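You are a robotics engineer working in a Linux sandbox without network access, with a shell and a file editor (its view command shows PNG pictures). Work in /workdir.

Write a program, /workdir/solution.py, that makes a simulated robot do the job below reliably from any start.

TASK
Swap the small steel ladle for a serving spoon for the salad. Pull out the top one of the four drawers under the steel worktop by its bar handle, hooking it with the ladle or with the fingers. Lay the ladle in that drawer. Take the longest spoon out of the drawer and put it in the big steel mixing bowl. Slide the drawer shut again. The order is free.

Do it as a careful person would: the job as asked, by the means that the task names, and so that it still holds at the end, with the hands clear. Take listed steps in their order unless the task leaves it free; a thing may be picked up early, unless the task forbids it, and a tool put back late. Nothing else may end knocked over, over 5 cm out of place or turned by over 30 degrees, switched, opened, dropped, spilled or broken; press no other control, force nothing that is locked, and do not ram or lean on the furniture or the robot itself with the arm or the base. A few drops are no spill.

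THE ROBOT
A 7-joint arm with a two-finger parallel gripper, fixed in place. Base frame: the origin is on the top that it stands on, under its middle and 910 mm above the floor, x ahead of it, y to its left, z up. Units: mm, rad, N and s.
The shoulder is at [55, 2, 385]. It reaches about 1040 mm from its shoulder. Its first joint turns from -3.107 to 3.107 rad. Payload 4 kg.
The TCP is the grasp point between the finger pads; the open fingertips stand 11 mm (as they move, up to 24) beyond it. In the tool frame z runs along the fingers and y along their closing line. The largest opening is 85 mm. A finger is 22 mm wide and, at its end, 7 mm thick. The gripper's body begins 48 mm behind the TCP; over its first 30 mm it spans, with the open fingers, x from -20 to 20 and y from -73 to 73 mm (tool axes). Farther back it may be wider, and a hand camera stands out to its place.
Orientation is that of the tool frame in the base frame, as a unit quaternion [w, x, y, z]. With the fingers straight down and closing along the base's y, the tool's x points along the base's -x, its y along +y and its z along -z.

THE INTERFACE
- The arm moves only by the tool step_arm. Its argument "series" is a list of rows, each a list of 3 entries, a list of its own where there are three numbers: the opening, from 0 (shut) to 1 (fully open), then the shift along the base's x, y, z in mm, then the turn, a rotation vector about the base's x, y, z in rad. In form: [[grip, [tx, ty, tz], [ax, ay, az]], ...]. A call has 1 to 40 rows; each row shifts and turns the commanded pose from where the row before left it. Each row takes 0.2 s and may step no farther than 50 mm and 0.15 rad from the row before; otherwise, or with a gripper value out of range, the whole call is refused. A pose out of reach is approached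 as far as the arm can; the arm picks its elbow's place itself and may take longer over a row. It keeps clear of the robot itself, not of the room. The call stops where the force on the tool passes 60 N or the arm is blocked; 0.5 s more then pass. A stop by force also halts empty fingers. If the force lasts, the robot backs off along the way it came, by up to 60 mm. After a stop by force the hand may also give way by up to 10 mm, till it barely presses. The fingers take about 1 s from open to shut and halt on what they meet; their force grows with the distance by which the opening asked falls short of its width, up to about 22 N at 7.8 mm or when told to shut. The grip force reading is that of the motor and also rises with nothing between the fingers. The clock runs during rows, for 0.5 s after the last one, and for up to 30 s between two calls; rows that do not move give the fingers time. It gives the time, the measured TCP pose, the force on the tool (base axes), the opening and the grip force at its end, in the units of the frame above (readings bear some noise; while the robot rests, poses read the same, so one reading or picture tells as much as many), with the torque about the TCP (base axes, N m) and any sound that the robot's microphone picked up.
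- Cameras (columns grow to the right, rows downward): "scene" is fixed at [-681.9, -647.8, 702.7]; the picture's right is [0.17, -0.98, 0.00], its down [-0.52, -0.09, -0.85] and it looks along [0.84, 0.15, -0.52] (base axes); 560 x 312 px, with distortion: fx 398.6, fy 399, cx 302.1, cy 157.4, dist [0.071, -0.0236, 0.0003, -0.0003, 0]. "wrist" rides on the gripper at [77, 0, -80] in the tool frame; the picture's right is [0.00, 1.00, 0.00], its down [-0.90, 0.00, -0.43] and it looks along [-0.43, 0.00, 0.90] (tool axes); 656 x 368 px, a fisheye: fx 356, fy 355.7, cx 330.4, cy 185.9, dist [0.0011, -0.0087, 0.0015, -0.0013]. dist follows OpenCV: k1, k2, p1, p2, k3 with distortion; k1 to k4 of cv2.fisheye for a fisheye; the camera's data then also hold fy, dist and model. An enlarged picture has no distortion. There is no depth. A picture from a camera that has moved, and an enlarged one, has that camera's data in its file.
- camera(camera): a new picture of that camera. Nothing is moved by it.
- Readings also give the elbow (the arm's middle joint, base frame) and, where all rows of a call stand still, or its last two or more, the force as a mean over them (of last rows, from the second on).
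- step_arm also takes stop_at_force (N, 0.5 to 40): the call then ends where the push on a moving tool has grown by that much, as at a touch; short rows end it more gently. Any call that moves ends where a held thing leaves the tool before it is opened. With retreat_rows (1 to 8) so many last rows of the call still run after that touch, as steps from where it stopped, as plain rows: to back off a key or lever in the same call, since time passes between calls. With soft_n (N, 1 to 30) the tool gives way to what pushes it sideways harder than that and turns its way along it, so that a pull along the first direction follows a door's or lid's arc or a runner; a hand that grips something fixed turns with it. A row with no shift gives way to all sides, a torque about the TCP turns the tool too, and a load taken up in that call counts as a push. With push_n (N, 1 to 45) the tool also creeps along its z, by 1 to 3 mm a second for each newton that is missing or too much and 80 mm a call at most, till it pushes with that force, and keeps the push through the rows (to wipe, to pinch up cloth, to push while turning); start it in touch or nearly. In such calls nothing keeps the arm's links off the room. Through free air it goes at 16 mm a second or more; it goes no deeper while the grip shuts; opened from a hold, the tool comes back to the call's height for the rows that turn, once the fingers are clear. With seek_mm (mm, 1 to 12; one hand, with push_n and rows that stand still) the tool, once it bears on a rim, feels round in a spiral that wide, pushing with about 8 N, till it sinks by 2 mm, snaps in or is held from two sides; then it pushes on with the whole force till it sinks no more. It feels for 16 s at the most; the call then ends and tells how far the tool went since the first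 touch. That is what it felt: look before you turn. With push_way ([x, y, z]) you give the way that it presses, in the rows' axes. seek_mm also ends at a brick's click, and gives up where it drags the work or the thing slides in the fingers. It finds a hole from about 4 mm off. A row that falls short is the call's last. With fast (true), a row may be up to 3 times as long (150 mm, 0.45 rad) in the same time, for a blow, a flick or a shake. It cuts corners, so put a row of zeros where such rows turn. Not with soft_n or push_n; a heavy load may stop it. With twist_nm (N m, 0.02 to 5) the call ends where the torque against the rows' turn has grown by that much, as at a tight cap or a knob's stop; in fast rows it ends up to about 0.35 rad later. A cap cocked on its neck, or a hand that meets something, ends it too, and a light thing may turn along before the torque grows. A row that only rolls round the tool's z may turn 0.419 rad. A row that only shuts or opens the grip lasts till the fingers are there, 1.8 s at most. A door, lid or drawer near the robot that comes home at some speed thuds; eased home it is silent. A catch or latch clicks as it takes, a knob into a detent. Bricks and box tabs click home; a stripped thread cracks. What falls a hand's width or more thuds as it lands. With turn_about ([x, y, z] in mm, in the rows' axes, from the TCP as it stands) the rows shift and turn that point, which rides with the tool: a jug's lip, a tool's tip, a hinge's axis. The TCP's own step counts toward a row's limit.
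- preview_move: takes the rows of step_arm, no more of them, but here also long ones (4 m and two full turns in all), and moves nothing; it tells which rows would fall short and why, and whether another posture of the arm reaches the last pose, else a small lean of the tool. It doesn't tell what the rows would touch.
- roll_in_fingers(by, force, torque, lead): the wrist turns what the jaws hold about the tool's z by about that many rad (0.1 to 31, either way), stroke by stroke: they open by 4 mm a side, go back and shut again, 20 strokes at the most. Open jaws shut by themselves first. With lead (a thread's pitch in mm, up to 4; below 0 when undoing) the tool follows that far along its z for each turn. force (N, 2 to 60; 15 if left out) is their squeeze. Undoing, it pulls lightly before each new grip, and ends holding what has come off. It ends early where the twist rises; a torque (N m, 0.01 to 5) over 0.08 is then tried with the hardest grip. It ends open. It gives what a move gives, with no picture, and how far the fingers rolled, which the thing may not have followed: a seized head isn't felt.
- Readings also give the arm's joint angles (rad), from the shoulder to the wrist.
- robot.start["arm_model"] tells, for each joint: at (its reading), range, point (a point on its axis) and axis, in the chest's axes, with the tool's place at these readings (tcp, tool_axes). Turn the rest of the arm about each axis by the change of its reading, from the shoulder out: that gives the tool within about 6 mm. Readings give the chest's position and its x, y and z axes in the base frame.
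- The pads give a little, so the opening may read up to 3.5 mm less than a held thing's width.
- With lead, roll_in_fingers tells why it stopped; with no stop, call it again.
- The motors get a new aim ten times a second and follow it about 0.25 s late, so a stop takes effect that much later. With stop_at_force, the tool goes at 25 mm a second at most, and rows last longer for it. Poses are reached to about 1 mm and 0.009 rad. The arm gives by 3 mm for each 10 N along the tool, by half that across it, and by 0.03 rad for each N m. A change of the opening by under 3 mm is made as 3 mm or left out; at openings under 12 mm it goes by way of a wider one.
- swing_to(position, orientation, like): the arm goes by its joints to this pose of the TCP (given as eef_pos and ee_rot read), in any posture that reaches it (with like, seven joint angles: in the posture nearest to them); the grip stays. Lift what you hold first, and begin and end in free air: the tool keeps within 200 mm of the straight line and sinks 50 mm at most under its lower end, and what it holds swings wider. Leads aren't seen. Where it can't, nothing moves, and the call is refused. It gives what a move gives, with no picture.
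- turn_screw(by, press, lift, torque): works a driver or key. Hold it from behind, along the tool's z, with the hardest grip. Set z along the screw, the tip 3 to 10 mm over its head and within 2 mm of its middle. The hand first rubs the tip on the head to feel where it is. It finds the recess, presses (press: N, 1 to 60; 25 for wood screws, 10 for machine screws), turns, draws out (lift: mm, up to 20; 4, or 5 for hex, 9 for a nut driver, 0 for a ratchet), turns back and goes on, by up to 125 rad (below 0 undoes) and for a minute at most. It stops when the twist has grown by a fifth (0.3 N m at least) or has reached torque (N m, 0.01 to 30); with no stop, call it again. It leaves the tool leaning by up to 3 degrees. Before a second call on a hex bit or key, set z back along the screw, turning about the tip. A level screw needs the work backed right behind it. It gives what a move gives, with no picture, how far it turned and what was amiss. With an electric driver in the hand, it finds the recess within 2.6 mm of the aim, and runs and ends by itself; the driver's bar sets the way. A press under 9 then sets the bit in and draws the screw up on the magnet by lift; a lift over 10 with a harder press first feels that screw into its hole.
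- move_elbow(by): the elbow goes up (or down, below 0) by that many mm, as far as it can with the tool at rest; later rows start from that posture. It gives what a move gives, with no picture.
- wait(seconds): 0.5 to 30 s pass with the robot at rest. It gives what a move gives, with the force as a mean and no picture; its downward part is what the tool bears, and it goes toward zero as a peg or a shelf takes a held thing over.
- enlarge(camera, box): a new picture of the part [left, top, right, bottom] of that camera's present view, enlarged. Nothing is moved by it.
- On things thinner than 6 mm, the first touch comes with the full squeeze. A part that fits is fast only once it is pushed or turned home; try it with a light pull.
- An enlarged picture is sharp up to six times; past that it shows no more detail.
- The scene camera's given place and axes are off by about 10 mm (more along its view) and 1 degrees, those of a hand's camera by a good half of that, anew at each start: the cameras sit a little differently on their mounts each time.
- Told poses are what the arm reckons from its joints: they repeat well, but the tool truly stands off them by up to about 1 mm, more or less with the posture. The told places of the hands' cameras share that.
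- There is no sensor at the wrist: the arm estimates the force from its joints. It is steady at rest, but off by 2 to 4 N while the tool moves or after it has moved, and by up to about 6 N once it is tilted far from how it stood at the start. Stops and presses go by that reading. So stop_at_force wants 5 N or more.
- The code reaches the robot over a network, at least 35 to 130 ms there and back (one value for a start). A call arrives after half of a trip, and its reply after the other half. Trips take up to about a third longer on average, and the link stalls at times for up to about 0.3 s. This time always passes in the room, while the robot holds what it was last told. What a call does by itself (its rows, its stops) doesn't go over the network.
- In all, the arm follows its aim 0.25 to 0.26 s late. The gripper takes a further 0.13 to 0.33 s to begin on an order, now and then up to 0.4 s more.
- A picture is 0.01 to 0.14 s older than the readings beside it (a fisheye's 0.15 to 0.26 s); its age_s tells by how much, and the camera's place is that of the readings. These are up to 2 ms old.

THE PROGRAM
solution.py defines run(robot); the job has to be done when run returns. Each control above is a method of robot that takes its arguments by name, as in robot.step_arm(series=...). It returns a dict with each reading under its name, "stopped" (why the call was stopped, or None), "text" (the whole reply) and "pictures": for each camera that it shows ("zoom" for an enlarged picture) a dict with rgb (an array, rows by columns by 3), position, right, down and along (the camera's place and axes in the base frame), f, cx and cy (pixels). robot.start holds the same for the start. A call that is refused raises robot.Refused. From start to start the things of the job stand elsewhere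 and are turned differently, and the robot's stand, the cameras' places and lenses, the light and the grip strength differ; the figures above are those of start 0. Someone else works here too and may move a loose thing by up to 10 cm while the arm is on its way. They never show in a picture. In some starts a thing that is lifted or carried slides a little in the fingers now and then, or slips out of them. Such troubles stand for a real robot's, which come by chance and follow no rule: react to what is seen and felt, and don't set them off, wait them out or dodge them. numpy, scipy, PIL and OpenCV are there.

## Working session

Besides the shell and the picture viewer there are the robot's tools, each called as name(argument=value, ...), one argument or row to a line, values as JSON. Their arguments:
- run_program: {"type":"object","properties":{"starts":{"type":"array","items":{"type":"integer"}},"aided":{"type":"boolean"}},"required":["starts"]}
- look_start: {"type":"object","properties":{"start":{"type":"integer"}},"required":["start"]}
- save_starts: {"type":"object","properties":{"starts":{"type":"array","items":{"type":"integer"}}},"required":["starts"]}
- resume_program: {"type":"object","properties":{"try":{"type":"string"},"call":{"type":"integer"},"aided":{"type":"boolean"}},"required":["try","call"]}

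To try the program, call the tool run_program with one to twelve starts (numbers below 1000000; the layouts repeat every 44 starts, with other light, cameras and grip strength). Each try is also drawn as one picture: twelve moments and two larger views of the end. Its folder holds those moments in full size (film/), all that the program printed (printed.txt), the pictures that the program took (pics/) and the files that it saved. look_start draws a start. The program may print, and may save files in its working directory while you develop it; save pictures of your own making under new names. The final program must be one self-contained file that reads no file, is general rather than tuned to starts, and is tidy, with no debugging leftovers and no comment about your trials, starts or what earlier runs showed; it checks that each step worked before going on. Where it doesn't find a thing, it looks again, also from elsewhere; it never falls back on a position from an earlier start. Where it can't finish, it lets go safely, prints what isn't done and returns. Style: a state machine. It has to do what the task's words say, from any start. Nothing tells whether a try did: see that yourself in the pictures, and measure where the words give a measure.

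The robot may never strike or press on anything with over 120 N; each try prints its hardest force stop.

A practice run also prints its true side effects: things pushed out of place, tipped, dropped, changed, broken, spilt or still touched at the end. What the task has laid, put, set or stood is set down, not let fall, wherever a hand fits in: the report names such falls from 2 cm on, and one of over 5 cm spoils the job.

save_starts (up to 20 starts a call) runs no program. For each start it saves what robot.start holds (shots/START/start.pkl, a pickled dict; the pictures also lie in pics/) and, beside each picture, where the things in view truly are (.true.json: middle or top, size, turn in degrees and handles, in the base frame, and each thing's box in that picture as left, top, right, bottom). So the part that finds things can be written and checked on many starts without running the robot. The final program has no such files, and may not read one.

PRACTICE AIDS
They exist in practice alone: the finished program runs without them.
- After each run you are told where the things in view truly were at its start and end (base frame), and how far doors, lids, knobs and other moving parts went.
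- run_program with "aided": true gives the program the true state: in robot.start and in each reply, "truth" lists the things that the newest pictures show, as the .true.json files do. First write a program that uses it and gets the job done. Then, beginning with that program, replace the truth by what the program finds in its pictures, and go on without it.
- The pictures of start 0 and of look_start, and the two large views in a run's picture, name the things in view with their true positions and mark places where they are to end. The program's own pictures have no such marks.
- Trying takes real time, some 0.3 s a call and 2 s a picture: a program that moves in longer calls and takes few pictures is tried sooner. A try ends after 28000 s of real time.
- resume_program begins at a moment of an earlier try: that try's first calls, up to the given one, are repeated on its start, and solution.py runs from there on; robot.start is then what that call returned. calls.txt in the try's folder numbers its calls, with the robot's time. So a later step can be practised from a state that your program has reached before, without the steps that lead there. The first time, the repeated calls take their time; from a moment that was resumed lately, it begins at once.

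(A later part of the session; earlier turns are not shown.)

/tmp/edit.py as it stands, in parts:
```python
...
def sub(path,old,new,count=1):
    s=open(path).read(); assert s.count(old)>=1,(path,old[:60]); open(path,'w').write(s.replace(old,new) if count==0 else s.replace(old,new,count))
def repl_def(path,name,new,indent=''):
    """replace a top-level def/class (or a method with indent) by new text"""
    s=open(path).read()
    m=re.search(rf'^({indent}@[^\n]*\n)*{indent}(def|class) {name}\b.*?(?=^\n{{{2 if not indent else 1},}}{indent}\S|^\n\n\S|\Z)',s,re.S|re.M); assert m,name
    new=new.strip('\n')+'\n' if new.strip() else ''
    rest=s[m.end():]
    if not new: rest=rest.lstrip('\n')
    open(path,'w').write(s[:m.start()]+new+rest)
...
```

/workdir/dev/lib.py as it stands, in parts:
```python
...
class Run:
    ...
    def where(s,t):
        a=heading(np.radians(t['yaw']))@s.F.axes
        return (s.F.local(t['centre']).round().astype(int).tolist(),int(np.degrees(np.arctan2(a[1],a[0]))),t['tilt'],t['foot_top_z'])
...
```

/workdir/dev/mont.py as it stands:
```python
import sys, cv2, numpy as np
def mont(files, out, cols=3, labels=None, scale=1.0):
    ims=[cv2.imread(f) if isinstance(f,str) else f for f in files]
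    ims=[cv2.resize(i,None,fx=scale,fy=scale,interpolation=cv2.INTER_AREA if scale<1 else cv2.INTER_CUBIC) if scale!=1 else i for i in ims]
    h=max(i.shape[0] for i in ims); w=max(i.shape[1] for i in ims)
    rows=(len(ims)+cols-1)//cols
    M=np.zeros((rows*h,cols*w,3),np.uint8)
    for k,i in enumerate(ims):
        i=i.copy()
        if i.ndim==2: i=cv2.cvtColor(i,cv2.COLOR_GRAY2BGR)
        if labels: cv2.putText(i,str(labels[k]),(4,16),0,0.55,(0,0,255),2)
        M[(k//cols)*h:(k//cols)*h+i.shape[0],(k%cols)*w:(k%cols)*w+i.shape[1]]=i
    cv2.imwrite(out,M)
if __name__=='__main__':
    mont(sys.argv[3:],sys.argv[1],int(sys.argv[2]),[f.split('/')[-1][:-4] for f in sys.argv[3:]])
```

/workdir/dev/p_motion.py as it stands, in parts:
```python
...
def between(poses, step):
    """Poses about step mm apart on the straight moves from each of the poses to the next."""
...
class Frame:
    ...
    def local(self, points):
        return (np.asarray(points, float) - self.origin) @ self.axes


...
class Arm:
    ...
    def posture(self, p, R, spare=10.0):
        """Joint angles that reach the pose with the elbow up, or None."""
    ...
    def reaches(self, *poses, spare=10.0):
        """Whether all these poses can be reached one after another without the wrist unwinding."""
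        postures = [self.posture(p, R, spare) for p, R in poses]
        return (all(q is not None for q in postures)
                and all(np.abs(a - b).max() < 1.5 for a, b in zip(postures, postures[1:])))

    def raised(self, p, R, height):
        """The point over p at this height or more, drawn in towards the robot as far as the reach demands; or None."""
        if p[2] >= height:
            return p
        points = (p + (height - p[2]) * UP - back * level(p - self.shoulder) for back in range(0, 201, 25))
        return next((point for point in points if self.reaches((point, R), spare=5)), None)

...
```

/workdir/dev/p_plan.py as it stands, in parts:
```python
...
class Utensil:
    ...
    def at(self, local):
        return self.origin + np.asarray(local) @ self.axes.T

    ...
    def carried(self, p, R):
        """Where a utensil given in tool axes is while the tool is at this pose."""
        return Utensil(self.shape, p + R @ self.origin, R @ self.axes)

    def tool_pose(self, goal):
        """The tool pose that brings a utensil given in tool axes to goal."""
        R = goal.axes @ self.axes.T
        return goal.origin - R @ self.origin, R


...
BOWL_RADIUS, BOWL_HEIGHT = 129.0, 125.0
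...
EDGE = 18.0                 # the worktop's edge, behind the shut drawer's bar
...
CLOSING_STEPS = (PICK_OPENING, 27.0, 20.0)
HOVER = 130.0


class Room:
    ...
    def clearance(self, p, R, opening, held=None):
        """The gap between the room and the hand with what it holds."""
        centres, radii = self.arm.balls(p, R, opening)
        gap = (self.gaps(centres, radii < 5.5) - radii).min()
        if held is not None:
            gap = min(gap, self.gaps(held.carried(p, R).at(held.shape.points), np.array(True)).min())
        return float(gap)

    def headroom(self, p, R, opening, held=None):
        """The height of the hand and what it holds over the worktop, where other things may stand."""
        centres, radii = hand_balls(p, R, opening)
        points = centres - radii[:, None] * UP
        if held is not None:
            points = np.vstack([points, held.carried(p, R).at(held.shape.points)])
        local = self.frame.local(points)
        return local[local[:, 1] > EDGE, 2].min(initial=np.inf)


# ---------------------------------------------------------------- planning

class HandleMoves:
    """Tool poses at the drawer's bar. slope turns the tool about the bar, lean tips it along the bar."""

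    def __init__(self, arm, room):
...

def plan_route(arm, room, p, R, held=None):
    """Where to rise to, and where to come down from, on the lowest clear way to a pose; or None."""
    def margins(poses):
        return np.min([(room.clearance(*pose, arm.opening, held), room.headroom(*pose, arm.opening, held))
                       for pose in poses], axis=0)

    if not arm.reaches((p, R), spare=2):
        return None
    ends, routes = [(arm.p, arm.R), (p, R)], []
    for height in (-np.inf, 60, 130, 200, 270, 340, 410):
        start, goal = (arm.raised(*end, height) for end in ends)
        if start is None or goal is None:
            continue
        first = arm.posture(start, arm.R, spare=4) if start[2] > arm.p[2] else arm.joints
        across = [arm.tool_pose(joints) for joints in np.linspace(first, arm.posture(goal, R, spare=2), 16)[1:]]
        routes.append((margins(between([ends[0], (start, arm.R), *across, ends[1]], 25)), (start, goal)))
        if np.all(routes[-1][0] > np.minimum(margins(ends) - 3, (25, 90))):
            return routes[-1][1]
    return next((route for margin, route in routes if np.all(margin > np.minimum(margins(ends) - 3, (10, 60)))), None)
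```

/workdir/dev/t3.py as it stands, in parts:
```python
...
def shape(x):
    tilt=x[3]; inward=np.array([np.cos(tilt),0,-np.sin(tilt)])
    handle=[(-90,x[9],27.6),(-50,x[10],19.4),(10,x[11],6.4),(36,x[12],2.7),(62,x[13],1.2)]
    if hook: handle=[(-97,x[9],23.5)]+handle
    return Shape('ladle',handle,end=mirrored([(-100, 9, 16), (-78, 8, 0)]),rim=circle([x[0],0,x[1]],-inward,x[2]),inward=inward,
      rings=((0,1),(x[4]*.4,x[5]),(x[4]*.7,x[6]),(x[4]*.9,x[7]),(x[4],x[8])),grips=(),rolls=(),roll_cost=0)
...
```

```bash
cd /workdir; cat dev/p_job.py
```

```text
# ---------------------------------------------------------------- the job

State = enum.Enum("State", "SURVEY FIND_DRAWER FIND_THINGS UNLATCH DRAW_OUT TAKE_SPOON PUT_SPOON TAKE_LADLE LAY_LADLE "
                           "SHUT_DRAWER WITHDRAW DONE")
MAX_TRIES = 5
# For trouble in a state: the state to try again from, and the state to go on with once the tries are used up.
ON_TROUBLE = {
    State.SURVEY: (State.SURVEY, State.DONE),
    State.FIND_DRAWER: (State.SURVEY, State.DONE),
    State.FIND_THINGS: (State.FIND_THINGS, State.DONE),
    State.UNLATCH: (State.UNLATCH, State.SHUT_DRAWER),
    State.DRAW_OUT: (State.DRAW_OUT, State.SHUT_DRAWER),
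    State.TAKE_SPOON: (State.TAKE_SPOON, State.TAKE_LADLE),
    State.PUT_SPOON: (State.TAKE_SPOON, State.TAKE_LADLE),
    State.TAKE_LADLE: (State.TAKE_LADLE, State.SHUT_DRAWER),
    State.LAY_LADLE: (State.TAKE_LADLE, State.SHUT_DRAWER),
    State.SHUT_DRAWER: (State.SHUT_DRAWER, State.WITHDRAW),
    State.WITHDRAW: (State.WITHDRAW, State.DONE),
}


# A place in the counter's frame to look at: from how far, how much slanting into the counter, and with the whole lens?
View = collections.namedtuple("View", "place distance slant wide", defaults=(0.0, False))


class Job:
    """The state machine. Each state is a method that checks its own result and returns the next state."""

    def __init__(self, robot):
        self.robot = robot
        self.arm = Arm(robot)
        self.room = Room(self.arm)
        self.mount = np.zeros(6)
        self.tries = collections.Counter()      # how often each state ran into trouble
        self.fumbles = collections.Counter()    # how often in a row the fingers got no hold of each utensil
        self.pictures = []          # the newest round of pictures
        self.missed = None          # the shape that the last search did not find
        self.side = None            # on which side of the robot, along the counter, the job lies
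        self.release = None         # the tool pose at which to let go of a held thing
        self.way_back = []          # tool poses that take a held thing back to where it lay
        self.ladle_laid = False
        self.drawer_shut = True

    def run(self):
        state = State.SURVEY
        while state is not State.DONE:
            try:
                state = getattr(self, state.name.lower())()
            except (Trouble, self.robot.Refused) as trouble:
                print(f"{state.name}: {trouble}")
                self.get_clear()
                self.tries[state] += 1
                state = ON_TROUBLE[state][self.tries[state] >= MAX_TRIES]
        undone = [words for words, done in (("the longest spoon is not in the bowl", self.room.spoon_in_bowl),
                                            ("the ladle is not in the drawer", self.ladle_laid),
                                            ("the drawer is not shut", self.drawer_shut)) if not done]
        print("Not done: " + "; ".join(undone) + "." if undone else "Done.")

    # ------------------------------------------------------------ moving

    def go(self, p, R):
        """Rises as far as need be, goes across and comes down. The way across is planned anew once raised."""
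        arm = self.arm
        for _ in range(4):
            route = plan_route(arm, self.room, p, R, arm.held)
            if route is None:
                break
            if arm.miss(route[0], arm.R) < 8:
                arm.travel(route[1], R)
                arm.line(p, R)
                return
            arm.line(route[0])
        raise OutOfReach("no way there is clear")

    def approach(self, p, R, slow, force=8.0):
        """The last stretch to a pose, slowly and ready for a touch; how far short of it the tool stays."""
        self.arm.line(p + slow, R, step=25)
        self.arm.follow([(p, R)], step=5, stop_at_force=force)
        return float(np.linalg.norm(self.arm.p - p))

    def back_off(self, distance):
        self.arm.line(self.arm.p - distance * self.arm.R[:, 2], step=25)

    def let_go(self, opening):
        """Lets go of the held thing, draws the hand back, and gives where the thing was left."""
        thing, self.arm.held = self.arm.held.carried(self.arm.p, self.arm.R), None
        self.arm.set_opening(opening)
        self.back_off(110)
        self.arm.set_opening(FULL_OPENING)
        return thing

    def get_clear(self):
        """After trouble: takes a held thing back to where it lay, and draws the empty hand away."""
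        arm, failures = self.arm, (Trouble, self.robot.Refused)
        with contextlib.suppress(*failures):
            if arm.held is not None:
                self.go(*self.way_back[0])
                arm.follow(self.way_back[1:-1], step=20)
                self.approach(*self.way_back[-1], self.way_back[-2][0] - self.way_back[-1][0])
                self.let_go(PICK_OPENING)
                return
        with contextlib.suppress(*failures):
            if arm.held is not None:
                arm.follow([(arm.p + (FLOOR - arm.p[2]) * UP, arm.R)], step=5, stop_at_force=8)
        arm.held = None
        with contextlib.suppress(*failures):
            if arm.grip == 0 and arm.opening > EMPTY:
                arm.set_opening(HANDLE_OPENING)
            if self.room.frame is not None and arm.p[2] < 200:
                self.back_off(90)
        with contextlib.suppress(*failures):
            if arm.p[2] < 60:
                arm.line(arm.p + 60 * UP)
            arm.set_opening(FULL_OPENING)

    # ------------------------------------------------------------ looking

    def snap(self, wide):
        """What the hand camera shows once the arm has come to rest: all of it, or its middle square enlarged."""
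        self.arm.note(self.robot.wait(seconds=0.5))
        if wide:
            return self.robot.camera(camera="wrist")["pictures"]["wrist"]
        height, width = self.robot.start["pictures"]["wrist"]["rgb"].shape[:2]
        box = [(width - height) // 2, 0, (width + height) // 2, height]
        return self.robot.enlarge(camera="wrist", box=box)["pictures"]["zoom"]

    def picture(self, wide=False):
        picture, held = Picture(self.snap(wide), self.mount, self.arm.opening), self.arm.held
        if held is not None:
            picture.hide(held.at(held.shape.head))
        return picture

    def look(self, views):
        """Pictures of the views that are in reach."""
        self.pictures, frame = [], self.room.frame
        for view in views:
            pose = plan_view(self.arm, self.room, frame.at(*view.place), view.distance, view.slant * frame.y - UP)
            if pose is not None:
                with contextlib.suppress(OutOfReach):
                    self.go(*pose)
                    self.pictures.append(self.picture(view.wide))
        return self.pictures

    def search(self, find, *rounds):
        """Takes the views of one round after another till find gives something for a round's pictures; else None."""
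        found = (find(pictures) for pictures in map(self.look, rounds) if pictures)
        return next((result for result in found if result is not None), None)

    def worktop_views(self):
        """Rounds of views that cover more and more of the worktop."""
        return ([View((x * self.side, 170, 0), 500) for x in (-190, 190)],
                [View((x * self.side, 140, 0), 420, 0.35) for x in (130, -130)],
                [View((x * self.side, 200, 0), 480) for x in (-430, 430)])

    def drawer_views(self):
        """Rounds of views of the open drawer: from above, then slanting in under the worktop."""
        middle = (FRONT_WALL - self.room.pulled + EDGE) / 2
        return ([View((x * self.side, middle, FLOOR), 460) for x in (-110, 110)],
                [View((0, EDGE - 50, FLOOR), 480, 0.6)],
                [View((x * self.side, EDGE, FLOOR), 400, 0.9) for x in (-130, 130)])

    def inspect(self, thing):
        """Looks from close by at where a utensil is thought to lie; gives it as it is seen, and how well it shows."""
        room, height = self.room, thing.ground()
        for _ in range(2):
            x, y, _ = room.frame.local(thing.ends().mean(axis=0))
            hidden = room.frame.local(thing.at(thing.shape.points))[:, 1].max() - EDGE + 25 if height == FLOOR else 0
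            slant = max(hidden, 0) / 110 + 0.1 * (sum(self.tries.values()) % 3)
            views = ([View((x, y, height), 360, slant + more)] for more in (0, 0.25, 0.5))
            seen, quality = self.search(lambda pictures: find_lying(thing.shape, pictures, room, height, thing),
                                        *views) or (None, 0.0)
            if quality < MAYBE or np.linalg.norm(seen.origin - thing.origin) < 40:
                break
            thing = seen
        return seen, quality

    def confirm(self, thing, quality):
        """Inspects a utensil that is believed in this much; the belief stands if it is seen to lie just so."""
        seen, close = self.inspect(thing)
        agrees = close > MAYBE and np.abs(seen.ends() - thing.ends()).max() < 18
        return seen, max(close, quality) if agrees else close

    def seek(self, shape, rounds, expected=None):
        """A lying utensil, checked from close by: the first that surely shows, else the likeliest; or None.

        Once a search has missed it, it may show less well.
        """
        best = (None, LIKELY - 0.05 * (self.missed is shape))
        if expected is not None:
            best = highest([best, self.inspect(expected)])
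        for views in rounds:
            if best[1] > SURE:
                break
            thing, quality = find_lying(shape, self.look(views), self.room, views[0].place[2])
            if quality > MAYBE:
                best = highest([best, self.confirm(thing, quality)])
        self.missed = shape if best[0] is None else None
        return best[0]

    def seek_bowl(self):
        room = self.room
        rounds = [] if room.bowl is None else [[View(room.frame.local(room.bowl.top), 400)]]
        bowl = self.search(lambda pictures: find_bowl(pictures, room), *rounds, *self.worktop_views())
        if bowl is None:
            raise Trouble("the mixing bowl is not to be seen")
        room.bowl = bowl

    def seek_spoon_in_bowl(self):
        """Looks into the bowl and notes whether the spoon is in it."""
        def find(pictures):
            room.bowl = find_bowl(pictures, room) or room.bowl
            return find_in_bowl(pictures[0], room)

        room = self.room
        place = room.frame.local(room.bowl.top)
        room.spoon_in_bowl = self.search(find, [View(place, 400)], [View(place, 350, 0.3)])
        return room.spoon_in_bowl

    def measure_pull(self):
        """How far the drawer is out. What the arm reckons is finer than a picture, so it stands if that agrees."""
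        room = self.room
        views = ((room.pulled, 0.35 if room.pulled < 60 else 0.1), (room.pulled, 0.7), (100, 0.4), (330, 0.2))
        seen = self.search(lambda pictures: find_pull(pictures[0], room.frame),
                           *([View((0, -out, BAR_HEIGHT), 340, slant)] for out, slant in views))
        if seen is None:
            raise Trouble("the drawer's handle is not to be seen")
        if abs(seen - room.pulled) > 7:
            room.pulled = max(seen, 0.0)
        return room.pulled

    # ------------------------------------------------------------ picking up

    def plan_take(self, thing, height, plan_release):
        """A grasp of a utensil, the poses that lift it to this height, and the pose at which to let it go; or None.

        After a fumble the fingers go for another part of the handle, and lower.
        """
        fumbles = self.fumbles[thing.shape]
        favourite = thing.shape.grips[fumbles % 2]
        grips = [(u, 0.4 * abs(u - favourite) + 300 * crowding(self.pictures, thing, u)) for u in thing.shape.grips]
        for p, R in itertools.islice(grasps(self.arm, self.room, thing, grips, 1.5 - 0.7 * min(fumbles, 3)), 100):
            held = thing.in_tool(p, R)
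            lift = plan_lift(self.arm, self.room, held, p, R, height)
            release = lift and plan_release(thing, held)
            if release:
                return p, R, lift, release
        return None

    def draw_near(self, thing):
        """Draws a utensil from under the worktop, or from too far off, and gives about where it is then."""
        arm, planners = self.arm, (plan_draw, plan_rake) if thing.ground() == FLOOR else (plan_fetch,)
        drag = next(filter(None, (planner(arm, self.room, thing) for planner in planners)), None)
        if drag is None:
            raise Trouble(f"the {thing.shape.name} is out of reach")
        arm.set_opening(drag.opening)
        self.go(drag.p + drag.away, drag.R)
        if self.approach(drag.p, drag.R, 50 * unit(drag.away), force=6) > 10:
            raise Trouble("the fingers met something on their way down")
        arm.set_opening(0)
        arm.follow([(arm.p + drag.shift, drag.R)], step=4, stop_at_force=12)
        drawn = arm.p - drag.p
        arm.set_opening(drag.opening)
        arm.line(arm.p + 5 * UP + 0.2 * drag.away)
        arm.line(arm.p + 0.7 * drag.away, step=25)
        arm.set_opening(FULL_OPENING)
        return Utensil(thing.shape, thing.origin + drawn * [1, 1, 0], thing.axes)

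    def take(self, thing, height, plan_release):
        """Takes a utensil by its handle and lifts it to this height."""
        arm, name = self.arm, thing.shape.name
        plan = self.plan_take(thing, height, plan_release)
        for _ in range(4):
            if plan is None:
                thing, quality = self.inspect(self.draw_near(thing))
                if quality < LIKELY:
                    raise Trouble(f"the {name} is no longer to be seen")
                plan = self.plan_take(thing, height, plan_release)
        if plan is None:
            raise Trouble(f"no grasp of the {name} is in reach")
        p, R, lift, self.release = plan
        self.go(p - HOVER * R[:, 2], R)
        self.fumbles[thing.shape] += 1
        self.close_in(p, R)
        if not EMPTY < arm.set_opening(0) < 22:
            raise Trouble(f"the fingers did not shut on the {name}'s handle")
        arm.held, self.way_back = thing.in_tool(p, R), lift[::-1] + [(p, R)]
        for poses, step in ((lift[:1], 8), (lift[1:], 25)):
            if not arm.follow(poses, step):
                raise Trouble(f"the {name} does not come free")
            self.fumbles[thing.shape] = 0

    def close_in(self, p, R):
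        """Brings the fingers down round a handle; a leaning hand narrows them on the way to keep them off the top."""
        slow = -60 * R[:, 2]
        for opening in CLOSING_STEPS:
            back = max(lowest_point(p, R, CLOSING_STEPS[-1]) - lowest_point(p, R, opening), 0) / -R[2, 2]
            self.arm.set_opening(opening)
            if self.approach(p - back * R[:, 2], R, slow + back * R[:, 2]) > 6:
                raise Trouble("the fingers met something on their way down")
            if back < 1:
                return
            slow = self.arm.p - p

    # ------------------------------------------------------------ states

    def survey(self):
        """Looks down from high up where the scene camera points, for the hand camera's mount and the top's edge."""
        arm, start, room = self.arm, self.robot.start["pictures"], self.room
        scene = start["scene"]
        aim = scene["position"] - scene["along"] * scene["position"][2] / scene["along"][2]
        attempt = self.tries[State.SURVEY] + self.tries[State.FIND_DRAWER]
        bearing = np.arctan2(aim[1], aim[0]) + 0.15 * attempt * (-1) ** attempt
        shots = []
        for out in (heading(bearing + offset) for offset in (-0.3, 0.3, 0.0)):
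            pose = camera_pose(arm.shoulder * [1, 1, 0] + 430 * out + 530 * UP, -UP, out)
            (arm.travel if room.frame is None else self.go)(*pose)
            shots.append(self.snap(wide=True))
        mount = find_mount([Picture(shot, self.mount, None) for shot in shots + [start["wrist"]]])
        eye, p, R = Picture(shots[-1], mount, None).eye, arm.p, arm.R
        for spin in (turn(out, 0.65 * np.sign(arm.joints[0])), turn(UP, 1.5)):
            arm.travel(eye + spin @ (p - eye), spin @ R)
            shots.append(self.snap(wide=True))
        *downwards, aside, spun = (Picture(shot, mount, arm.opening) for shot in shots)
        self.mount = find_turn(downwards[-1], spun, aside, mount)
        for picture in downwards + [spun]:
            picture.set_mount(self.mount)
        room.frame = find_edge(downwards + [spun])
        if room.frame is None:
            raise Trouble("the worktop's edge is not to be seen")
        self.side = np.sign(np.dot(aim, room.frame.x))
        return State.FIND_DRAWER

    def find_drawer(self):
        """Looks along the front under the worktop for the stack of four drawers."""
        room = self.room
        along = self.search(lambda pictures: find_drawers(pictures[0], room.frame),
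                            *([View((x * self.side, 0, -160), 430, 1.0, wide=True)] for x in (560, 750, 350)))
        if along is None:
            raise Trouble("the drawers are not to be seen")
        room.frame = Frame(room.frame.at(along, 0, 0), room.frame.y)
        return State.FIND_THINGS

    def find_things(self):
        """Looks over the worktop, sets the frame right by its edge, and finds the bowl and the ladle."""
        room, pictures = self.room, self.look(self.worktop_views()[0])
        if pictures:
            room.frame = fit_edge(pictures, room.frame)
            room.bowl = find_bowl(pictures, room)
        if room.bowl is None:
            self.seek_bowl()
        ladle, quality = find_lying(LADLE, pictures, room, 0.0)
        room.ladle = ladle if quality > SURE else self.seek(LADLE, self.worktop_views())
        if room.ladle is None:
            raise Trouble("the ladle is not to be seen")
        return State.UNLATCH

    def unlatch(self):
        """Takes the bar between the fingers and pulls the drawer off its catch, far enough to hook it from above."""
        arm, room = self.arm, self.room
        if self.measure_pull() > UNLATCHED - 15:
            return State.DRAW_OUT
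        moves = HandleMoves(arm, room)
        angles = moves.pinch_angles(UNLATCHED)
        p, R = moves.pinch(*angles, room.pulled)
        self.go(p - 100 * R[:, 2], R)
        arm.set_opening(HANDLE_OPENING)
        if self.approach(p, R, -35 * R[:, 2], force=12) > 6 or not 7 < arm.set_opening(0) < 16:
            raise Trouble("the fingers did not get round the bar")
        self.drawer_shut = False
        off_catch = moves.pinch(*angles, min(room.pulled + 50, UNLATCHED))
        if arm.follow([off_catch], step=3):
            arm.follow([moves.pinch(*angles, UNLATCHED)], step=12, start=off_catch)
        room.pulled += np.dot(p - arm.p, room.frame.y)
        arm.set_opening(HANDLE_OPENING)
        self.back_off(70)
        arm.set_opening(FULL_OPENING)
        if self.measure_pull() < UNLATCHED - 15:
            raise Trouble("the drawer did not follow the hand")
        return State.DRAW_OUT

    def draw_out(self):
        """Hooks the shut fingers behind the bar and draws the drawer out as far as the arm can push it back from."""
        arm, room = self.arm, self.room
        moves = HandleMoves(arm, room)
        goal = moves.longest_pull()
        if self.tries[State.DRAW_OUT] and self.measure_pull() > goal - 25:
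            return State.TAKE_SPOON
        p, R = moves.hook(room.pulled, gap=4)
        arm.set_opening(0)
        self.go(p - 80 * R[:, 2], R)
        if self.approach(p, R, -40 * R[:, 2], force=10) > 6:
            raise Trouble("the fingers did not get behind the bar")
        path = [moves.hook(pulled) for pulled in np.linspace(room.pulled + 15, goal - 20, 5)]
        if arm.follow(path, step=14):
            arm.follow([moves.hook(goal - 3)], step=5, stop_at_force=12, start=path[-1])
        room.pulled += np.dot(p - arm.p, room.frame.y)
        arm.follow([(arm.p + 2 * room.frame.y, arm.R)])
        self.back_off(110)
        arm.set_opening(FULL_OPENING)
        if self.measure_pull() < goal - 25:
            raise Trouble("the drawer did not come all the way")
        return State.TAKE_SPOON

    def take_spoon(self):
        """Looks where the bowl is by now and that it is empty, then takes the spoon from wherever it lies."""
        arm, room = self.arm, self.room
        if self.seek_spoon_in_bowl():
            return State.TAKE_LADLE
        spoon = self.seek(SPOON, self.drawer_views() + self.worktop_views())
        if spoon is None:
            raise Trouble("the longest spoon is not to be seen")
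        self.take(spoon, 170, lambda _, held: plan_lean(arm, room, held))
        return State.PUT_SPOON

    def put_spoon(self):
        """Leans the spoon in the bowl; looks from over the bowl, and again before letting go, that it has stayed."""
        def stayed():
            return moved < 6 or bowl_shows(self.picture(wide=True), room)

        arm, room, moved = self.arm, self.room, np.inf
        for _ in range(4):
            pose = plan_lean(arm, room, arm.held)
            if pose is None:
                raise Trouble("the bowl is out of reach with this hold of the spoon")
            p, R = pose
            self.go(p + 150 * UP, R)
            if stayed():
                if self.approach(p, R, 110 * UP) < 40 and stayed():
                    break
                arm.line(p + 150 * UP, R, step=15)
            before = room.bowl
            self.seek_bowl()
            moved = np.linalg.norm(room.bowl.top - before.top)
        else:
            raise Trouble("the spoon does not go into the bowl")
        room.spoon_in_bowl = self.let_go(30)
        if not self.seek_spoon_in_bowl():
            raise Trouble("the spoon is not to be seen in the bowl")
        return State.TAKE_LADLE

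    def take_ladle(self):
        """Maps the free part of the drawer's floor, then takes the ladle from wherever it lies."""
        room = self.room
        from_above, *slanting = self.drawer_views()
        floor_map = self.search(lambda pictures: FloorMap(pictures, room), from_above)
        if floor_map is None:
            raise Trouble("the drawer's floor is not to be seen")
        room.first_floor_map = room.first_floor_map or floor_map
        ladle = self.seek(LADLE, (from_above, *self.worktop_views(), *slanting), room.ladle)
        if ladle is None:
            raise Trouble("the ladle is not to be seen")
        room.ladle, self.ladle_laid = ladle, ladle.ground() == FLOOR
        self.take(ladle, 110, lambda thing, held: plan_lay(self.arm, room, thing, held, floor_map))
        self.ladle_laid = False
        return State.LAY_LADLE

    def lay_ladle(self):
        p, R = self.release
        self.go(p + (130 - p[2]) * UP, R)
        self.approach(p, R, 35 * UP)
        _, quality = self.confirm(self.let_go(PICK_OPENING), SURE)
        if quality < LIKELY and self.seek(LADLE, self.drawer_views()) is None:
            raise Trouble("the ladle is not to be seen in the drawer")
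        self.ladle_laid = True
        return State.SHUT_DRAWER

    def shut_drawer(self):
        """Pushes on the bar with the shut fingers, and eases the drawer home till its catch clicks."""
        arm, room = self.arm, self.room
        if self.drawer_shut:
            return State.WITHDRAW
        moves, force = HandleMoves(arm, room), min(25 + 8 * self.tries[State.SHUT_DRAWER], 40)
        lean = moves.push_lean(self.measure_pull()) or 0.7
        p, R = moves.push(lean, room.pulled, gap=9)
        arm.set_opening(0)
        self.go(p - 100 * R[:, 2], R)
        if self.approach(p, R, -40 * R[:, 2], force=10) > 6:
            raise Trouble("the fingers did not get in front of the bar")
        path = [moves.push(lean, pulled) for pulled in np.linspace(room.pulled + 9, min(room.pulled + 9, 25), 6)]
        if arm.follow(path, step=14):
            arm.follow([moves.push(lean, -25)], step=4, stop_at_force=force, start=path[-1])
        pressed_home = arm.clicked or force == 40
        room.pulled = max(room.pulled + 7 + np.dot(p - arm.p, room.frame.y), 0.0)
        arm.line(arm.p - 15 * room.frame.y - 80 * arm.R[:, 2], step=25)
        arm.set_opening(FULL_OPENING)
        if self.measure_pull() > SHUT or not pressed_home:
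            raise Trouble("the drawer is not home")
        self.drawer_shut = True
        return State.WITHDRAW

    def withdraw(self):
        """Ends high over the bowl, with a last look that the spoon is still in it."""
        self.seek_spoon_in_bowl()
        return State.DONE


def run(robot):
    Job(robot).run()
```

```bash
cd /workdir; cat dev/fake.py; cat dev/edit.py; cat dev/ends.py; cat dev/build.sh; cat dev/head.txt; ls
```

```text
import sys,json,pickle,time,os
MODE='truth'
for f in('p_motion','p_plan','p_see','p_job','truth','wrap'): exec(compile(open(f'/workdir/dev/{f}.py').read(),f,'exec'))
W.fake=True
class Dummy(Picture):
    def __init__(s,data,mount,opening): s.data=dict(index=0); s.eye=W.job.arm.p+W.job.arm.R@CAMERA_PLACE
    def set_mount(s,m): pass
    def hide(s,m): pass
crowding=newness=lambda *a:0.
Picture=Dummy; find_mount=lambda p:np.zeros(6); find_turn=lambda a,b,c,m:m
Job.snap=lambda s,wide: None
class Fake:
    class Refused(Exception): pass
    def __init__(s,i):
        s.start=pickle.load(open(f'/workdir/shots/{i}/start.pkl','rb')); s.r=dict(s.start); s.rows=0; s.low=99; s.dragged=None; s.notes=[]
    def step_arm(s,series,stop_at_force=None):
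        a=W.job.arm; p,R=a.p.copy(),a.R.copy(); s.rows+=len(series)
        for g,t,w in series:
            assert np.linalg.norm(t)<=50 and np.linalg.norm(w)<=.15
            p=p+t; R=Rotation.from_rotvec(w).as_matrix()@R
            if a.posture(p,R,0) is None and W.state not in s.notes: s.notes.append(W.state); s.notes.append(np.round(a.joints,2).tolist())
        q=a.posture(p,R,0); x,y,z,w=Rotation.from_matrix(R).as_quat()
        o=g*85 if g>0 else (11 if W.state in('unlatch','take_spoon','put_spoon','take_ladle','lay_ladle') else 0)
        s.r.update({'eef_pos':p,'ee_rot':[w,x,y,z],'opening':o,'stopped':None,'text':'heard: click','joint angles':a.joints if q is None else q}); return s.r
    def swing_to(s,position,orientation,like):
        a=W.job.arm; P=np.array([a.tool_pose(q)[0] for q in np.linspace(a.joints,like,10)]); s.rows+=int(5+14*np.abs(a.joints-like).max())
        if P[:,2].min()<P[[0,-1],2].min()-45 or segment_distance(P,P[0],P[-1]+1e-3).max()>190: s.notes.append('refused '+W.state)
        s.r.update({'eef_pos':position,'ee_rot':orientation,'joint angles':np.array(like),'stopped':None}); return s.r
_pd=plan_rake
def plan_rake(arm,room,thing):
    e=_pd(arm,room,thing); F=room.frame
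    if e:
        k=np.linalg.norm(thing.ends()-e[0],axis=1).argmax(); piv=thing.ends()[k]*[1,1,0]; a=(e[0]-piv)[:2]; b=a+e[3][:2]*.73; ang=np.arctan2(b[1],b[0])-np.arctan2(a[1],a[0])
        arm.robot.dragged=Utensil(thing.shape,piv+turn(UP,ang)@(thing.origin-piv),turn(UP,ang)@thing.axes); arm.robot.notes.append(('drag',F.local(e[0]).round().tolist(),(e[1][:,2]@F.axes).round(1).tolist(),(e[1][:,0]@F.axes).round(1).tolist()))
    return e
def trial(i,X,Y,yaw):
    r=Fake(i); W.T={}; W.finds=[]
    for c in('scene','wrist'):
        for t in json.load(open(f'/workdir/shots/{i}/pics/000_{c}.true.json'))['things']: W.T[t['name']]=t
    F=_truth_frame(); W.job=J=Job(r)
    def lying(shape,pictures,room,z,expected=None):
        if expected:
            if r.dragged is not None: expected=r.dragged; r.dragged=None
            return expected
        if shape is SPOON: return Utensil.lying(SPOON,F.at(X,Y-room.pulled,FLOOR),np.arctan2(F.x[1],F.x[0])+np.radians(yaw)) if z<0 else None
        return _lying(shape,z)
    TRUE['find_lying']=lambda *a:_q(lying(*a)); t=time.time(); print(i,end=' ')
    import io; b=io.StringIO()
    with contextlib.redirect_stdout(b): J.run()
    print(list(dict.fromkeys(b.getvalue().strip().split('\n'))),r.notes,r.rows,round(time.time()-t),flush=True)
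known={0:(-100,97,172),1:(-34,497,-170),2:(45,162,-167),3:(-63,262,172),5:(-14,463,18),6:(102,221,90),7:(46,355,90),8:(133,220,90),10:(125,129,-20),11:(206,218,-78),12:(160,220,90),13:(122,220,90),14:(-17,417,-162),15:(128,212,90),16:(46,297,89),17:(47,292,89),19:(11,221,90),20:(179,385,-92),21:(84,410,-21),22:(135,221,89),24:(-24,394,9),26:(86,220,90),27:(46,279,89),28:(98,221,90),29:(218,378,-97),30:(216,292,100),31:(15,220,89),32:(85,220,89),33:(94,206,-165),34:(91,221,89),35:(207,340,-107),36:(89,221,90),37:(46,343,90),43:(46,382,89)}
if __name__=='__main__':
    for i in eval(sys.argv[1]): trial(i,*known.get(i,(46,293,90)))
import re
def sub(path,old,new,count=1):
    s=open(path).read(); assert s.count(old)>=1,(path,old[:60]); open(path,'w').write(s.replace(old,new) if count==0 else s.replace(old,new,count))
def repl_def(path,name,new,indent=''):
    """replace a top-level def/class (or a method with indent) by new text"""
    s=open(path).read()
    m=re.search(rf'^({indent}@[^\n]*\n)*{indent}(def|class) {name}\b.*?(?=^\n{{{2 if not indent else 1},}}{indent}\S|^\n\n\S|\Z)',s,re.S|re.M); assert m,name
    new=new.strip('\n')+'\n' if new.strip() else ''
    rest=s[m.end():]
    if not new: rest=rest.lstrip('\n')
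    open(path,'w').write(s[:m.start()]+new+rest)
S,P,J,M=(f'/workdir/dev/p_{n}.py' for n in('see','plan','job','motion'))
"""ends.py glob: for each try, the picture after laying the ladle and the last picture"""
import sys,glob; sys.path.insert(0,'/workdir/dev')
from mont import mont
ims=[];lab=[]
for d in sorted(glob.glob('/workdir/runs/'+sys.argv[1])):
    Z=sorted(glob.glob(d+'/pics/*zoom.png')); ims+=[Z[-4],Z[-1]]; lab+=[d.split('start')[1],'end']
mont(ims,'/workdir/dev/m.png',8,lab,.33)
#!/bin/bash
# usage: build.sh truth|shadow|real|final
cd /workdir
if [ "$1" = final ]; then cat dev/head.txt dev/p_motion.py dev/p_plan.py dev/p_see.py dev/p_job.py | grep -v '^ *NOTE' > solution.py
else (cat dev/p_motion.py dev/p_plan.py dev/p_see.py dev/p_job.py; echo "MODE='$1'"; cat dev/truth.py dev/wrap.py) > solution.py; fi
python -c "compile(open('solution.py').read(),'s','exec')"
"""Swaps the small ladle on the worktop for the longest spoon in the top drawer.

A state machine (Job) finds the counter, the drawer, the bowl and the utensils by matching their outlines to
pictures of the hand camera. It opens the drawer by its bar, leans the spoon in the mixing bowl, lays the ladle on a
free part of the drawer's floor and shuts the drawer. Every state checks its result; after trouble the hand gets
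clear, looks again and tries anew. Units are mm, rad and N; a tool pose is a place p and axes R in the base frame.
"""
dev
pics
runs
shots
solution.py
start0
```

```bash
cd /workdir; cp dev/p_plan.py dev/p_plan_v7.py; cp dev/p_job.py dev/p_job_v7.py
cat > /tmp/e1.py <<'EOF'
exec(open('/workdir/dev/edit.py').read())
sub(P,'''        return local[local[:, 1] > EDGE, 2].min(initial=np.inf)
''','''        return local[local[:, 1] > EDGE, 2].min(initial=np.inf)

    def berth(self, thing):
        """The gap between a carried thing and the bowl; an empty bowl may by now stand 100 mm to any side."""
        x, y, z = (thing.at(thing.shape.points) - self.bowl.top).T
        beside = np.hypot(x, y) - BOWL_RADIUS - 100 * (self.spoon_in_bowl is None)
        return np.where((beside > 0) & (z > 0), np.hypot(beside, z), np.maximum(beside, z)).min()
''')
repl_def(P,'plan_route','''
def plan_route(arm, room, p, R, held=None):
    """Where to rise to, and where to come down from, on the lowest clear way to a pose; or None.

    A held thing may sag in the fingers, so it goes across with as wide a berth to the bowl as the reach allows.
    """
    def margins(poses):
        return np.min([(room.clearance(*pose, arm.opening, held), room.headroom(*pose, arm.opening, held))
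                       for pose in poses], axis=0)

    if not arm.reaches((p, R), spare=2):
        return None
    ends, routes = [(arm.p, arm.R), (p, R)], []
    for height in (-np.inf, 60, 130, 200, 270, 340, 410):
        start, goal = (arm.raised(*end, height) for end in ends)
        if start is None or goal is None:
            continue
        first = arm.posture(start, arm.R, spare=4) if start[2] > arm.p[2] else arm.joints
        across = [arm.tool_pose(joints) for joints in np.linspace(first, arm.posture(goal, R, spare=2), 16)[1:]]
        margin = margins(between([ends[0], (start, arm.R), *across, ends[1]], 25))
        clear, roomy = (np.all(margin > np.minimum(margins(ends) - 3, gaps)) for gaps in ((10, 60), (25, 90)))
        berth = min([BERTH] + [room.berth(held.carried(*pose)) for pose in across if held is not None])
        if roomy and berth == BERTH:
            return start, goal
        if clear:
            routes.append(((roomy, berth // 10), (start, goal)))
    return max(routes, key=lambda route: route[0])[1] if routes else None
''')
sub(P,'HOVER = 130.0\n','HOVER = 130.0\nBERTH = 60.0\n')
EOF
python /tmp/e1.py; tail -32 dev/p_plan.py; cat dev/wrap.py; cat dev/mcs.py
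```

```text
    for _, p, R in sorted(options, key=lambda option: option[0]):
        if room.clearance(p, R, FULL_OPENING) > 30 and room.headroom(p, R, FULL_OPENING) > 90:
            return p, R
    return None


def plan_route(arm, room, p, R, held=None):
    """Where to rise to, and where to come down from, on the lowest clear way to a pose; or None.

    A held thing may sag in the fingers, so it goes across with as wide a berth to the bowl as the reach allows.
    """
    def margins(poses):
        return np.min([(room.clearance(*pose, arm.opening, held), room.headroom(*pose, arm.opening, held))
                       for pose in poses], axis=0)

    if not arm.reaches((p, R), spare=2):
        return None
    ends, routes = [(arm.p, arm.R), (p, R)], []
    for height in (-np.inf, 60, 130, 200, 270, 340, 410):
        start, goal = (arm.raised(*end, height) for end in ends)
        if start is None or goal is None:
            continue
        first = arm.posture(start, arm.R, spare=4) if start[2] > arm.p[2] else arm.joints
        across = [arm.tool_pose(joints) for joints in np.linspace(first, arm.posture(goal, R, spare=2), 16)[1:]]
        margin = margins(between([ends[0], (start, arm.R), *across, ends[1]], 25))
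        clear, roomy = (np.all(margin > np.minimum(margins(ends) - 3, gaps)) for gaps in ((10, 60), (25, 90)))
        berth = min([BERTH] + [room.berth(held.carried(*pose)) for pose in across if held is not None])
        if roomy and berth == BERTH:
            return start, goal
        if clear:
            routes.append(((roomy, berth // 10), (start, goal)))
    return max(routes, key=lambda route: route[0])[1] if routes else None

# ---- dev wrapper
import json as _json, pickle as _pickle, time as _time, sys as _sys
class W: T={}; npic=0; job=None; finds=[]; pics=[]; state=''; log=None; fake=False
def _truth_frame():
    d=W.T['top drawer']; a=np.array(d['axis']); a=heading(np.round(np.arctan2(a[1],a[0])/np.radians(5))*np.radians(5)); return Frame(np.array(d['handles'][0])-a*d['now'],-a)
def _lying(shape,z):
    t=W.T.get({'spoon':'serving spoon','ladle':'sauce ladle'}[shape.name])
    th=t and true_thing(shape,t)
    return th if th and abs(th.rest()[0][2]-z)<5 else None
class TrueMap:
    def __init__(s,pictures,room):
        s.x0,s.y0=-260,-460; g=np.zeros((250,260),np.uint8); F=room.frame
        cv2.rectangle(g,(3,int((74-room.pulled-s.y0)/2)),(257,int((18-s.y0)/2)),1,-1)
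        for t in W.T.values():
            if 'size' in t and 'centre' in t and -160<t['centre'][2]<-100:
                a=heading(np.radians(t['yaw'])); b=np.cross(UP,a); c=np.array(t['centre'])
                P=F.local([c+a*i*t['size'][0]/2+b*j*t['size'][1]/2 for i,j in((1,1),(1,-1),(-1,-1),(-1,1))])[:,:2]
                cv2.fillPoly(g,[np.round((P-[s.x0,s.y0])/2).astype(np.int32)],0)
        s.d=cv2.distanceTransform(g,cv2.DIST_L2,5)*2
    def gap(s,P):
        i=np.clip(np.round((P-[s.x0,s.y0])/2).astype(int),0,[259,249]); return s.d[i[...,1],i[...,0]]
def _edge(pictures):
    F=_truth_frame(); return Frame(F.at(F.local([0,0,0])[0],0,0),F.y)
def _inbowl(pictures,room):
    t=W.T.get('serving spoon')
    if t is None or t['centre'][2]<20 or np.hypot(*(np.array(t['centre'])-room.bowl.top)[:2])>125: return None
    way=heading(np.radians(t['yaw'])); lean=np.radians(t['tilt']); A=axes_from(UP*np.cos(lean)+way*np.sin(lean),way)
    return Utensil(SPOON,np.array(t['centre'])-10*A[:,2],A)
def _q(t): return t,float(t is not None)
TRUE=dict(find_edge=_edge,
  find_drawers=lambda picture,frame: frame.local(_truth_frame().at(0,0,-113))[0],
  fit_edge=lambda pictures,frame: _truth_frame(),
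  find_pull=lambda pictures,frame: W.job.room.pulled if W.fake else W.T['top drawer']['now'],
  find_bowl=lambda pictures,room,near=False: Bowl(W.T['steel mixing bowl']['centre']),
  find_lying=lambda shape,pictures,room,z,expected=None: _q(expected if W.fake and expected else _lying(shape,z)),
  find_in_bowl=lambda pictures,room: room.spoon_in_bowl if W.fake else _inbowl(pictures,room),
  bowl_shows=lambda picture,room: bool(np.linalg.norm(np.array(W.T['steel mixing bowl']['centre'][:2])-(room.bowl.top+room.bowl.foot)[:2]/2)<10),
  FloorMap=TrueMap)
def _differ(a,b):
    if a is None or b is None: return 0. if a is b else 999.
    if isinstance(a,tuple): return _differ(a[0] if a[1]>(LIKELY if b[0] else SURE) else None,b[0])
    if isinstance(a,Frame): return max(abs(np.dot(a.at(x,0,0)-b.origin,b.y)) for x in(-700,0,700))
    if isinstance(a,Utensil): return float(np.linalg.norm(np.subtract(a.ends(),b.ends()),axis=1).max())
    if hasattr(a,'gap'): return 0.
    if isinstance(a,Bowl): return float(np.linalg.norm((a.top+a.foot-b.top-b.foot)[:2])/2)
    if isinstance(b,bool): return float(bool(a)!=b)
    return float(np.linalg.norm(np.subtract(a,b)))
def _pack(x):
    if isinstance(x,Picture): return ('pic',x.data['index'])
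    if isinstance(x,(list,tuple)): return ('list',[_pack(y) for y in x])
    if isinstance(x,Room): return ('room',{k:_pack(v) for k,v in vars(x).items() if k!='arm'})
    if isinstance(x,Frame): return ('frame',x.origin,x.y)
    if isinstance(x,Bowl): return ('bowl',x.foot,Rotation.from_matrix(x.axes).as_rotvec()[:2])
    if isinstance(x,Shape): return ('shape',x.name)
    if isinstance(x,Utensil): return ('thing',x.shape.name,x.origin,x.axes)
    if hasattr(x,'gap'): return ('val',None)
    return ('val',x)
LIMIT=dict(find_edge=12,find_drawers=6,fit_edge=5,find_pull=6,find_bowl=6,find_lying=10,find_in_bowl=30,FloorMap=1,bowl_shows=.5)
def _wrap(name):
    real=globals().get(name)
    def f(*a,**k):
        e=dict(name=name,state=W.state,args=[_pack(x) for x in a],kw=k,mount=None if W.fake else W.job.mount.copy())
        got=true=None; t0=_time.time()
        if MODE!='truth': got=real(*a,**k); e['got']=_pack(got)
        e['time']=_time.time()-t0; e['notes']=list(NOTES); NOTES.clear()
        if W.T:
            true=TRUE[name](*a,**k); e['true']=_pack(true); e['T']=dict(W.T)
        W.finds.append(e)
        if MODE=='truth': return true
        if W.T:
            d=_differ(got,true)
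            if d>LIMIT[name]:
                print('?',W.state,name,len(W.finds)-1,'none' if got is None else round(d),np.round(e['notes'][-1],2) if e['notes'] else '')
        return got
    globals()[name]=f
for _n in TRUE: _wrap(_n)
class Spy:
    def __init__(s,robot):
        s._r=robot; s.start=robot.start; s.Refused=robot.Refused; s._f=open('spy.txt','w'); s._n=0
        W.T={t['name']:t for t in robot.start.get('truth',[])}
    def __getattr__(s,name):
        fn=getattr(s._r,name)
        def call(**kw):
            s._n+=1
            a={k:v for k,v in kw.items() if k!='series'}
            if 'series' in kw: a['n']=len(kw['series']); a['d']=np.round(np.sum([r[1] for r in kw['series']],0)).tolist(); a['g']=round(kw['series'][-1][0],2)
            a={k:(np.round(v,2).tolist() if isinstance(v,list) else v) for k,v in a.items()}
            try: o=fn(**kw)
            except Exception as e:
                s._f.write(f'{s._n} {W.state} {name} {a} REFUSED {e}\n'); s._f.flush(); raise
            W.T.update({t['name']:t for t in o.get('truth',[])})
            for d in (o.get('pictures') or {}).values():
                d['index']=len(W.pics); W.pics.append(dict(state=W.state,opening=W.job.arm.opening,call=s._n,held=_pack(W.job.arm.held),T=dict(W.T),caller=[_sys._getframe(i).f_code.co_name for i in range(2,5)]))
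            extra=[l for l in o['text'].split('\n') if l.split(':')[0] not in('clock','eef_pos','ee_rot','ft_force','ft_torque','opening','finger_force','joint angles','elbow','chest position','chest axes',"joints allow a turn about the tool's z of")]
            if 'eef_pos' in o: s._f.write(f"{s._n} {W.state} {name} {a} -> t{o['clock']} {o['eef_pos']} F{o['ft_force']} o{o['opening']} q{np.round(o['joint angles'],2).tolist()} {extra}\n")
            else: s._f.write(f'{s._n} {W.state} {name} {a} pic {len(W.pics)-1}\n')
            s._f.flush(); return o
        return call
def _tag(name):
    m=getattr(Job,name)
    def f(self):
        W.state=name; return m(self)
    setattr(Job,name,f)
for _s in State:
    if _s is not State.DONE: _tag(_s.name.lower())
def run(robot):
    try:
        W.job=Job(Spy(robot)); W.job.run()
    except Exception as e:
        import traceback; print('CRASH',repr(e),[f'{f.name}:{f.lineno}' for f in traceback.extract_tb(e.__traceback__)][-5:])
    _pickle.dump(dict(finds=W.finds,pics=W.pics),open('finds.pkl','wb'))
"""mcs.py part n: is there a plan for the spoon, with noise, at each layout's real poses?"""
exec(open('/workdir/dev/lib.py').read()); exec(open('/workdir/dev/p_job.py').read())
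part,n=int(sys.argv[1]),int(sys.argv[2]); only=eval(sys.argv[3]) if len(sys.argv)>3 else range(44)
f='/workdir/dev/spoons.pkl'
if not os.path.exists(f):
    D=collections.defaultdict(list)
    for d in sorted(glob.glob('/workdir/runs/*/finds.pkl')):
        try:
            R=Run(os.path.basename(os.path.dirname(d)))
            e=next(e for e in R.finds if e['name']=='find_lying' and e['state']=='take_spoon' and first(R.unpack(e['true'])) is not None)
            th=first(R.unpack(e['true'])); room=R.args(e)[2]; pl,b,_=th.rest(); q=R.F.local(pl)
            D[R.start%44].append((q[0],q[1]+e['T']['top drawer']['now'],np.degrees(b-np.arctan2(R.F.x[1],R.F.x[0]))%360,e['T']['top drawer']['now']))
        except Exception as x: pass
    pickle.dump(dict(D),open(f,'wb'))
    for i in sorted(D): print(i,np.round(D[i]).astype(int).tolist())
    sys.exit()
D=pickle.load(open(f,'rb'))
for i in [j for j in only if j in D][part::2]:
    arm,room=layout(i); F=room.frame; rng=np.random.default_rng(i); B=room.bowl; full=HandleMoves(arm,room).longest_pull(); out=[]
    job=Job.__new__(Job); job.arm,job.room,job.fumbles,job.pictures=arm,room,collections.Counter(),[]
    t=time.time()
    for k in range(n):
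        X,Y,yaw,pull=D[i][-1-k%len(D[i])]; room.pulled=min(full,pull)+rng.uniform(-8,2); room.bowl=Bowl(B.foot[:2]+rng.normal(size=2)*3)
        th=Utensil.lying(SPOON,F.at(X+rng.normal()*4,Y-room.pulled+rng.normal()*7,FLOOR),np.arctan2(F.x[1],F.x[0])+np.radians(yaw+rng.normal()*2))
        log=''
        for _ in range(5):
            plan=job.plan_take(th,170,lambda _,held:plan_lean(arm,room,held))
            if plan is not None: break
            e=plan_draw(arm,room,th)
            if e: log+='d'; th=Utensil(SPOON,th.origin+e.shift*[1,1,0],th.axes); continue
            e=plan_rake(arm,room,th)
            if not e: break
            log+='r'; kk=np.linalg.norm(th.ends()-e[0],axis=1).argmax(); piv=th.ends()[kk]*[1,1,0]; a=(e[0]-piv)[:2]; b=a+e[3][:2]*.73; ang=np.arctan2(b[1],b[0])-np.arctan2(a[1],a[0])
            th=Utensil(th.shape,piv+turn(UP,ang)@(th.origin-piv),turn(UP,ang)@th.axes)
        if plan is None: out.append(log+'FAIL')
        else:
            z=plan[1][:,2]@th.axes; out.append(log+f"{int(((plan[0]+12*plan[1][:,2]-th.origin)@th.axes)[0])}/{int(np.degrees(np.arcsin(abs(z[1]))))}")
    print(i,out,round((time.time()-t)/n),flush=True)
```

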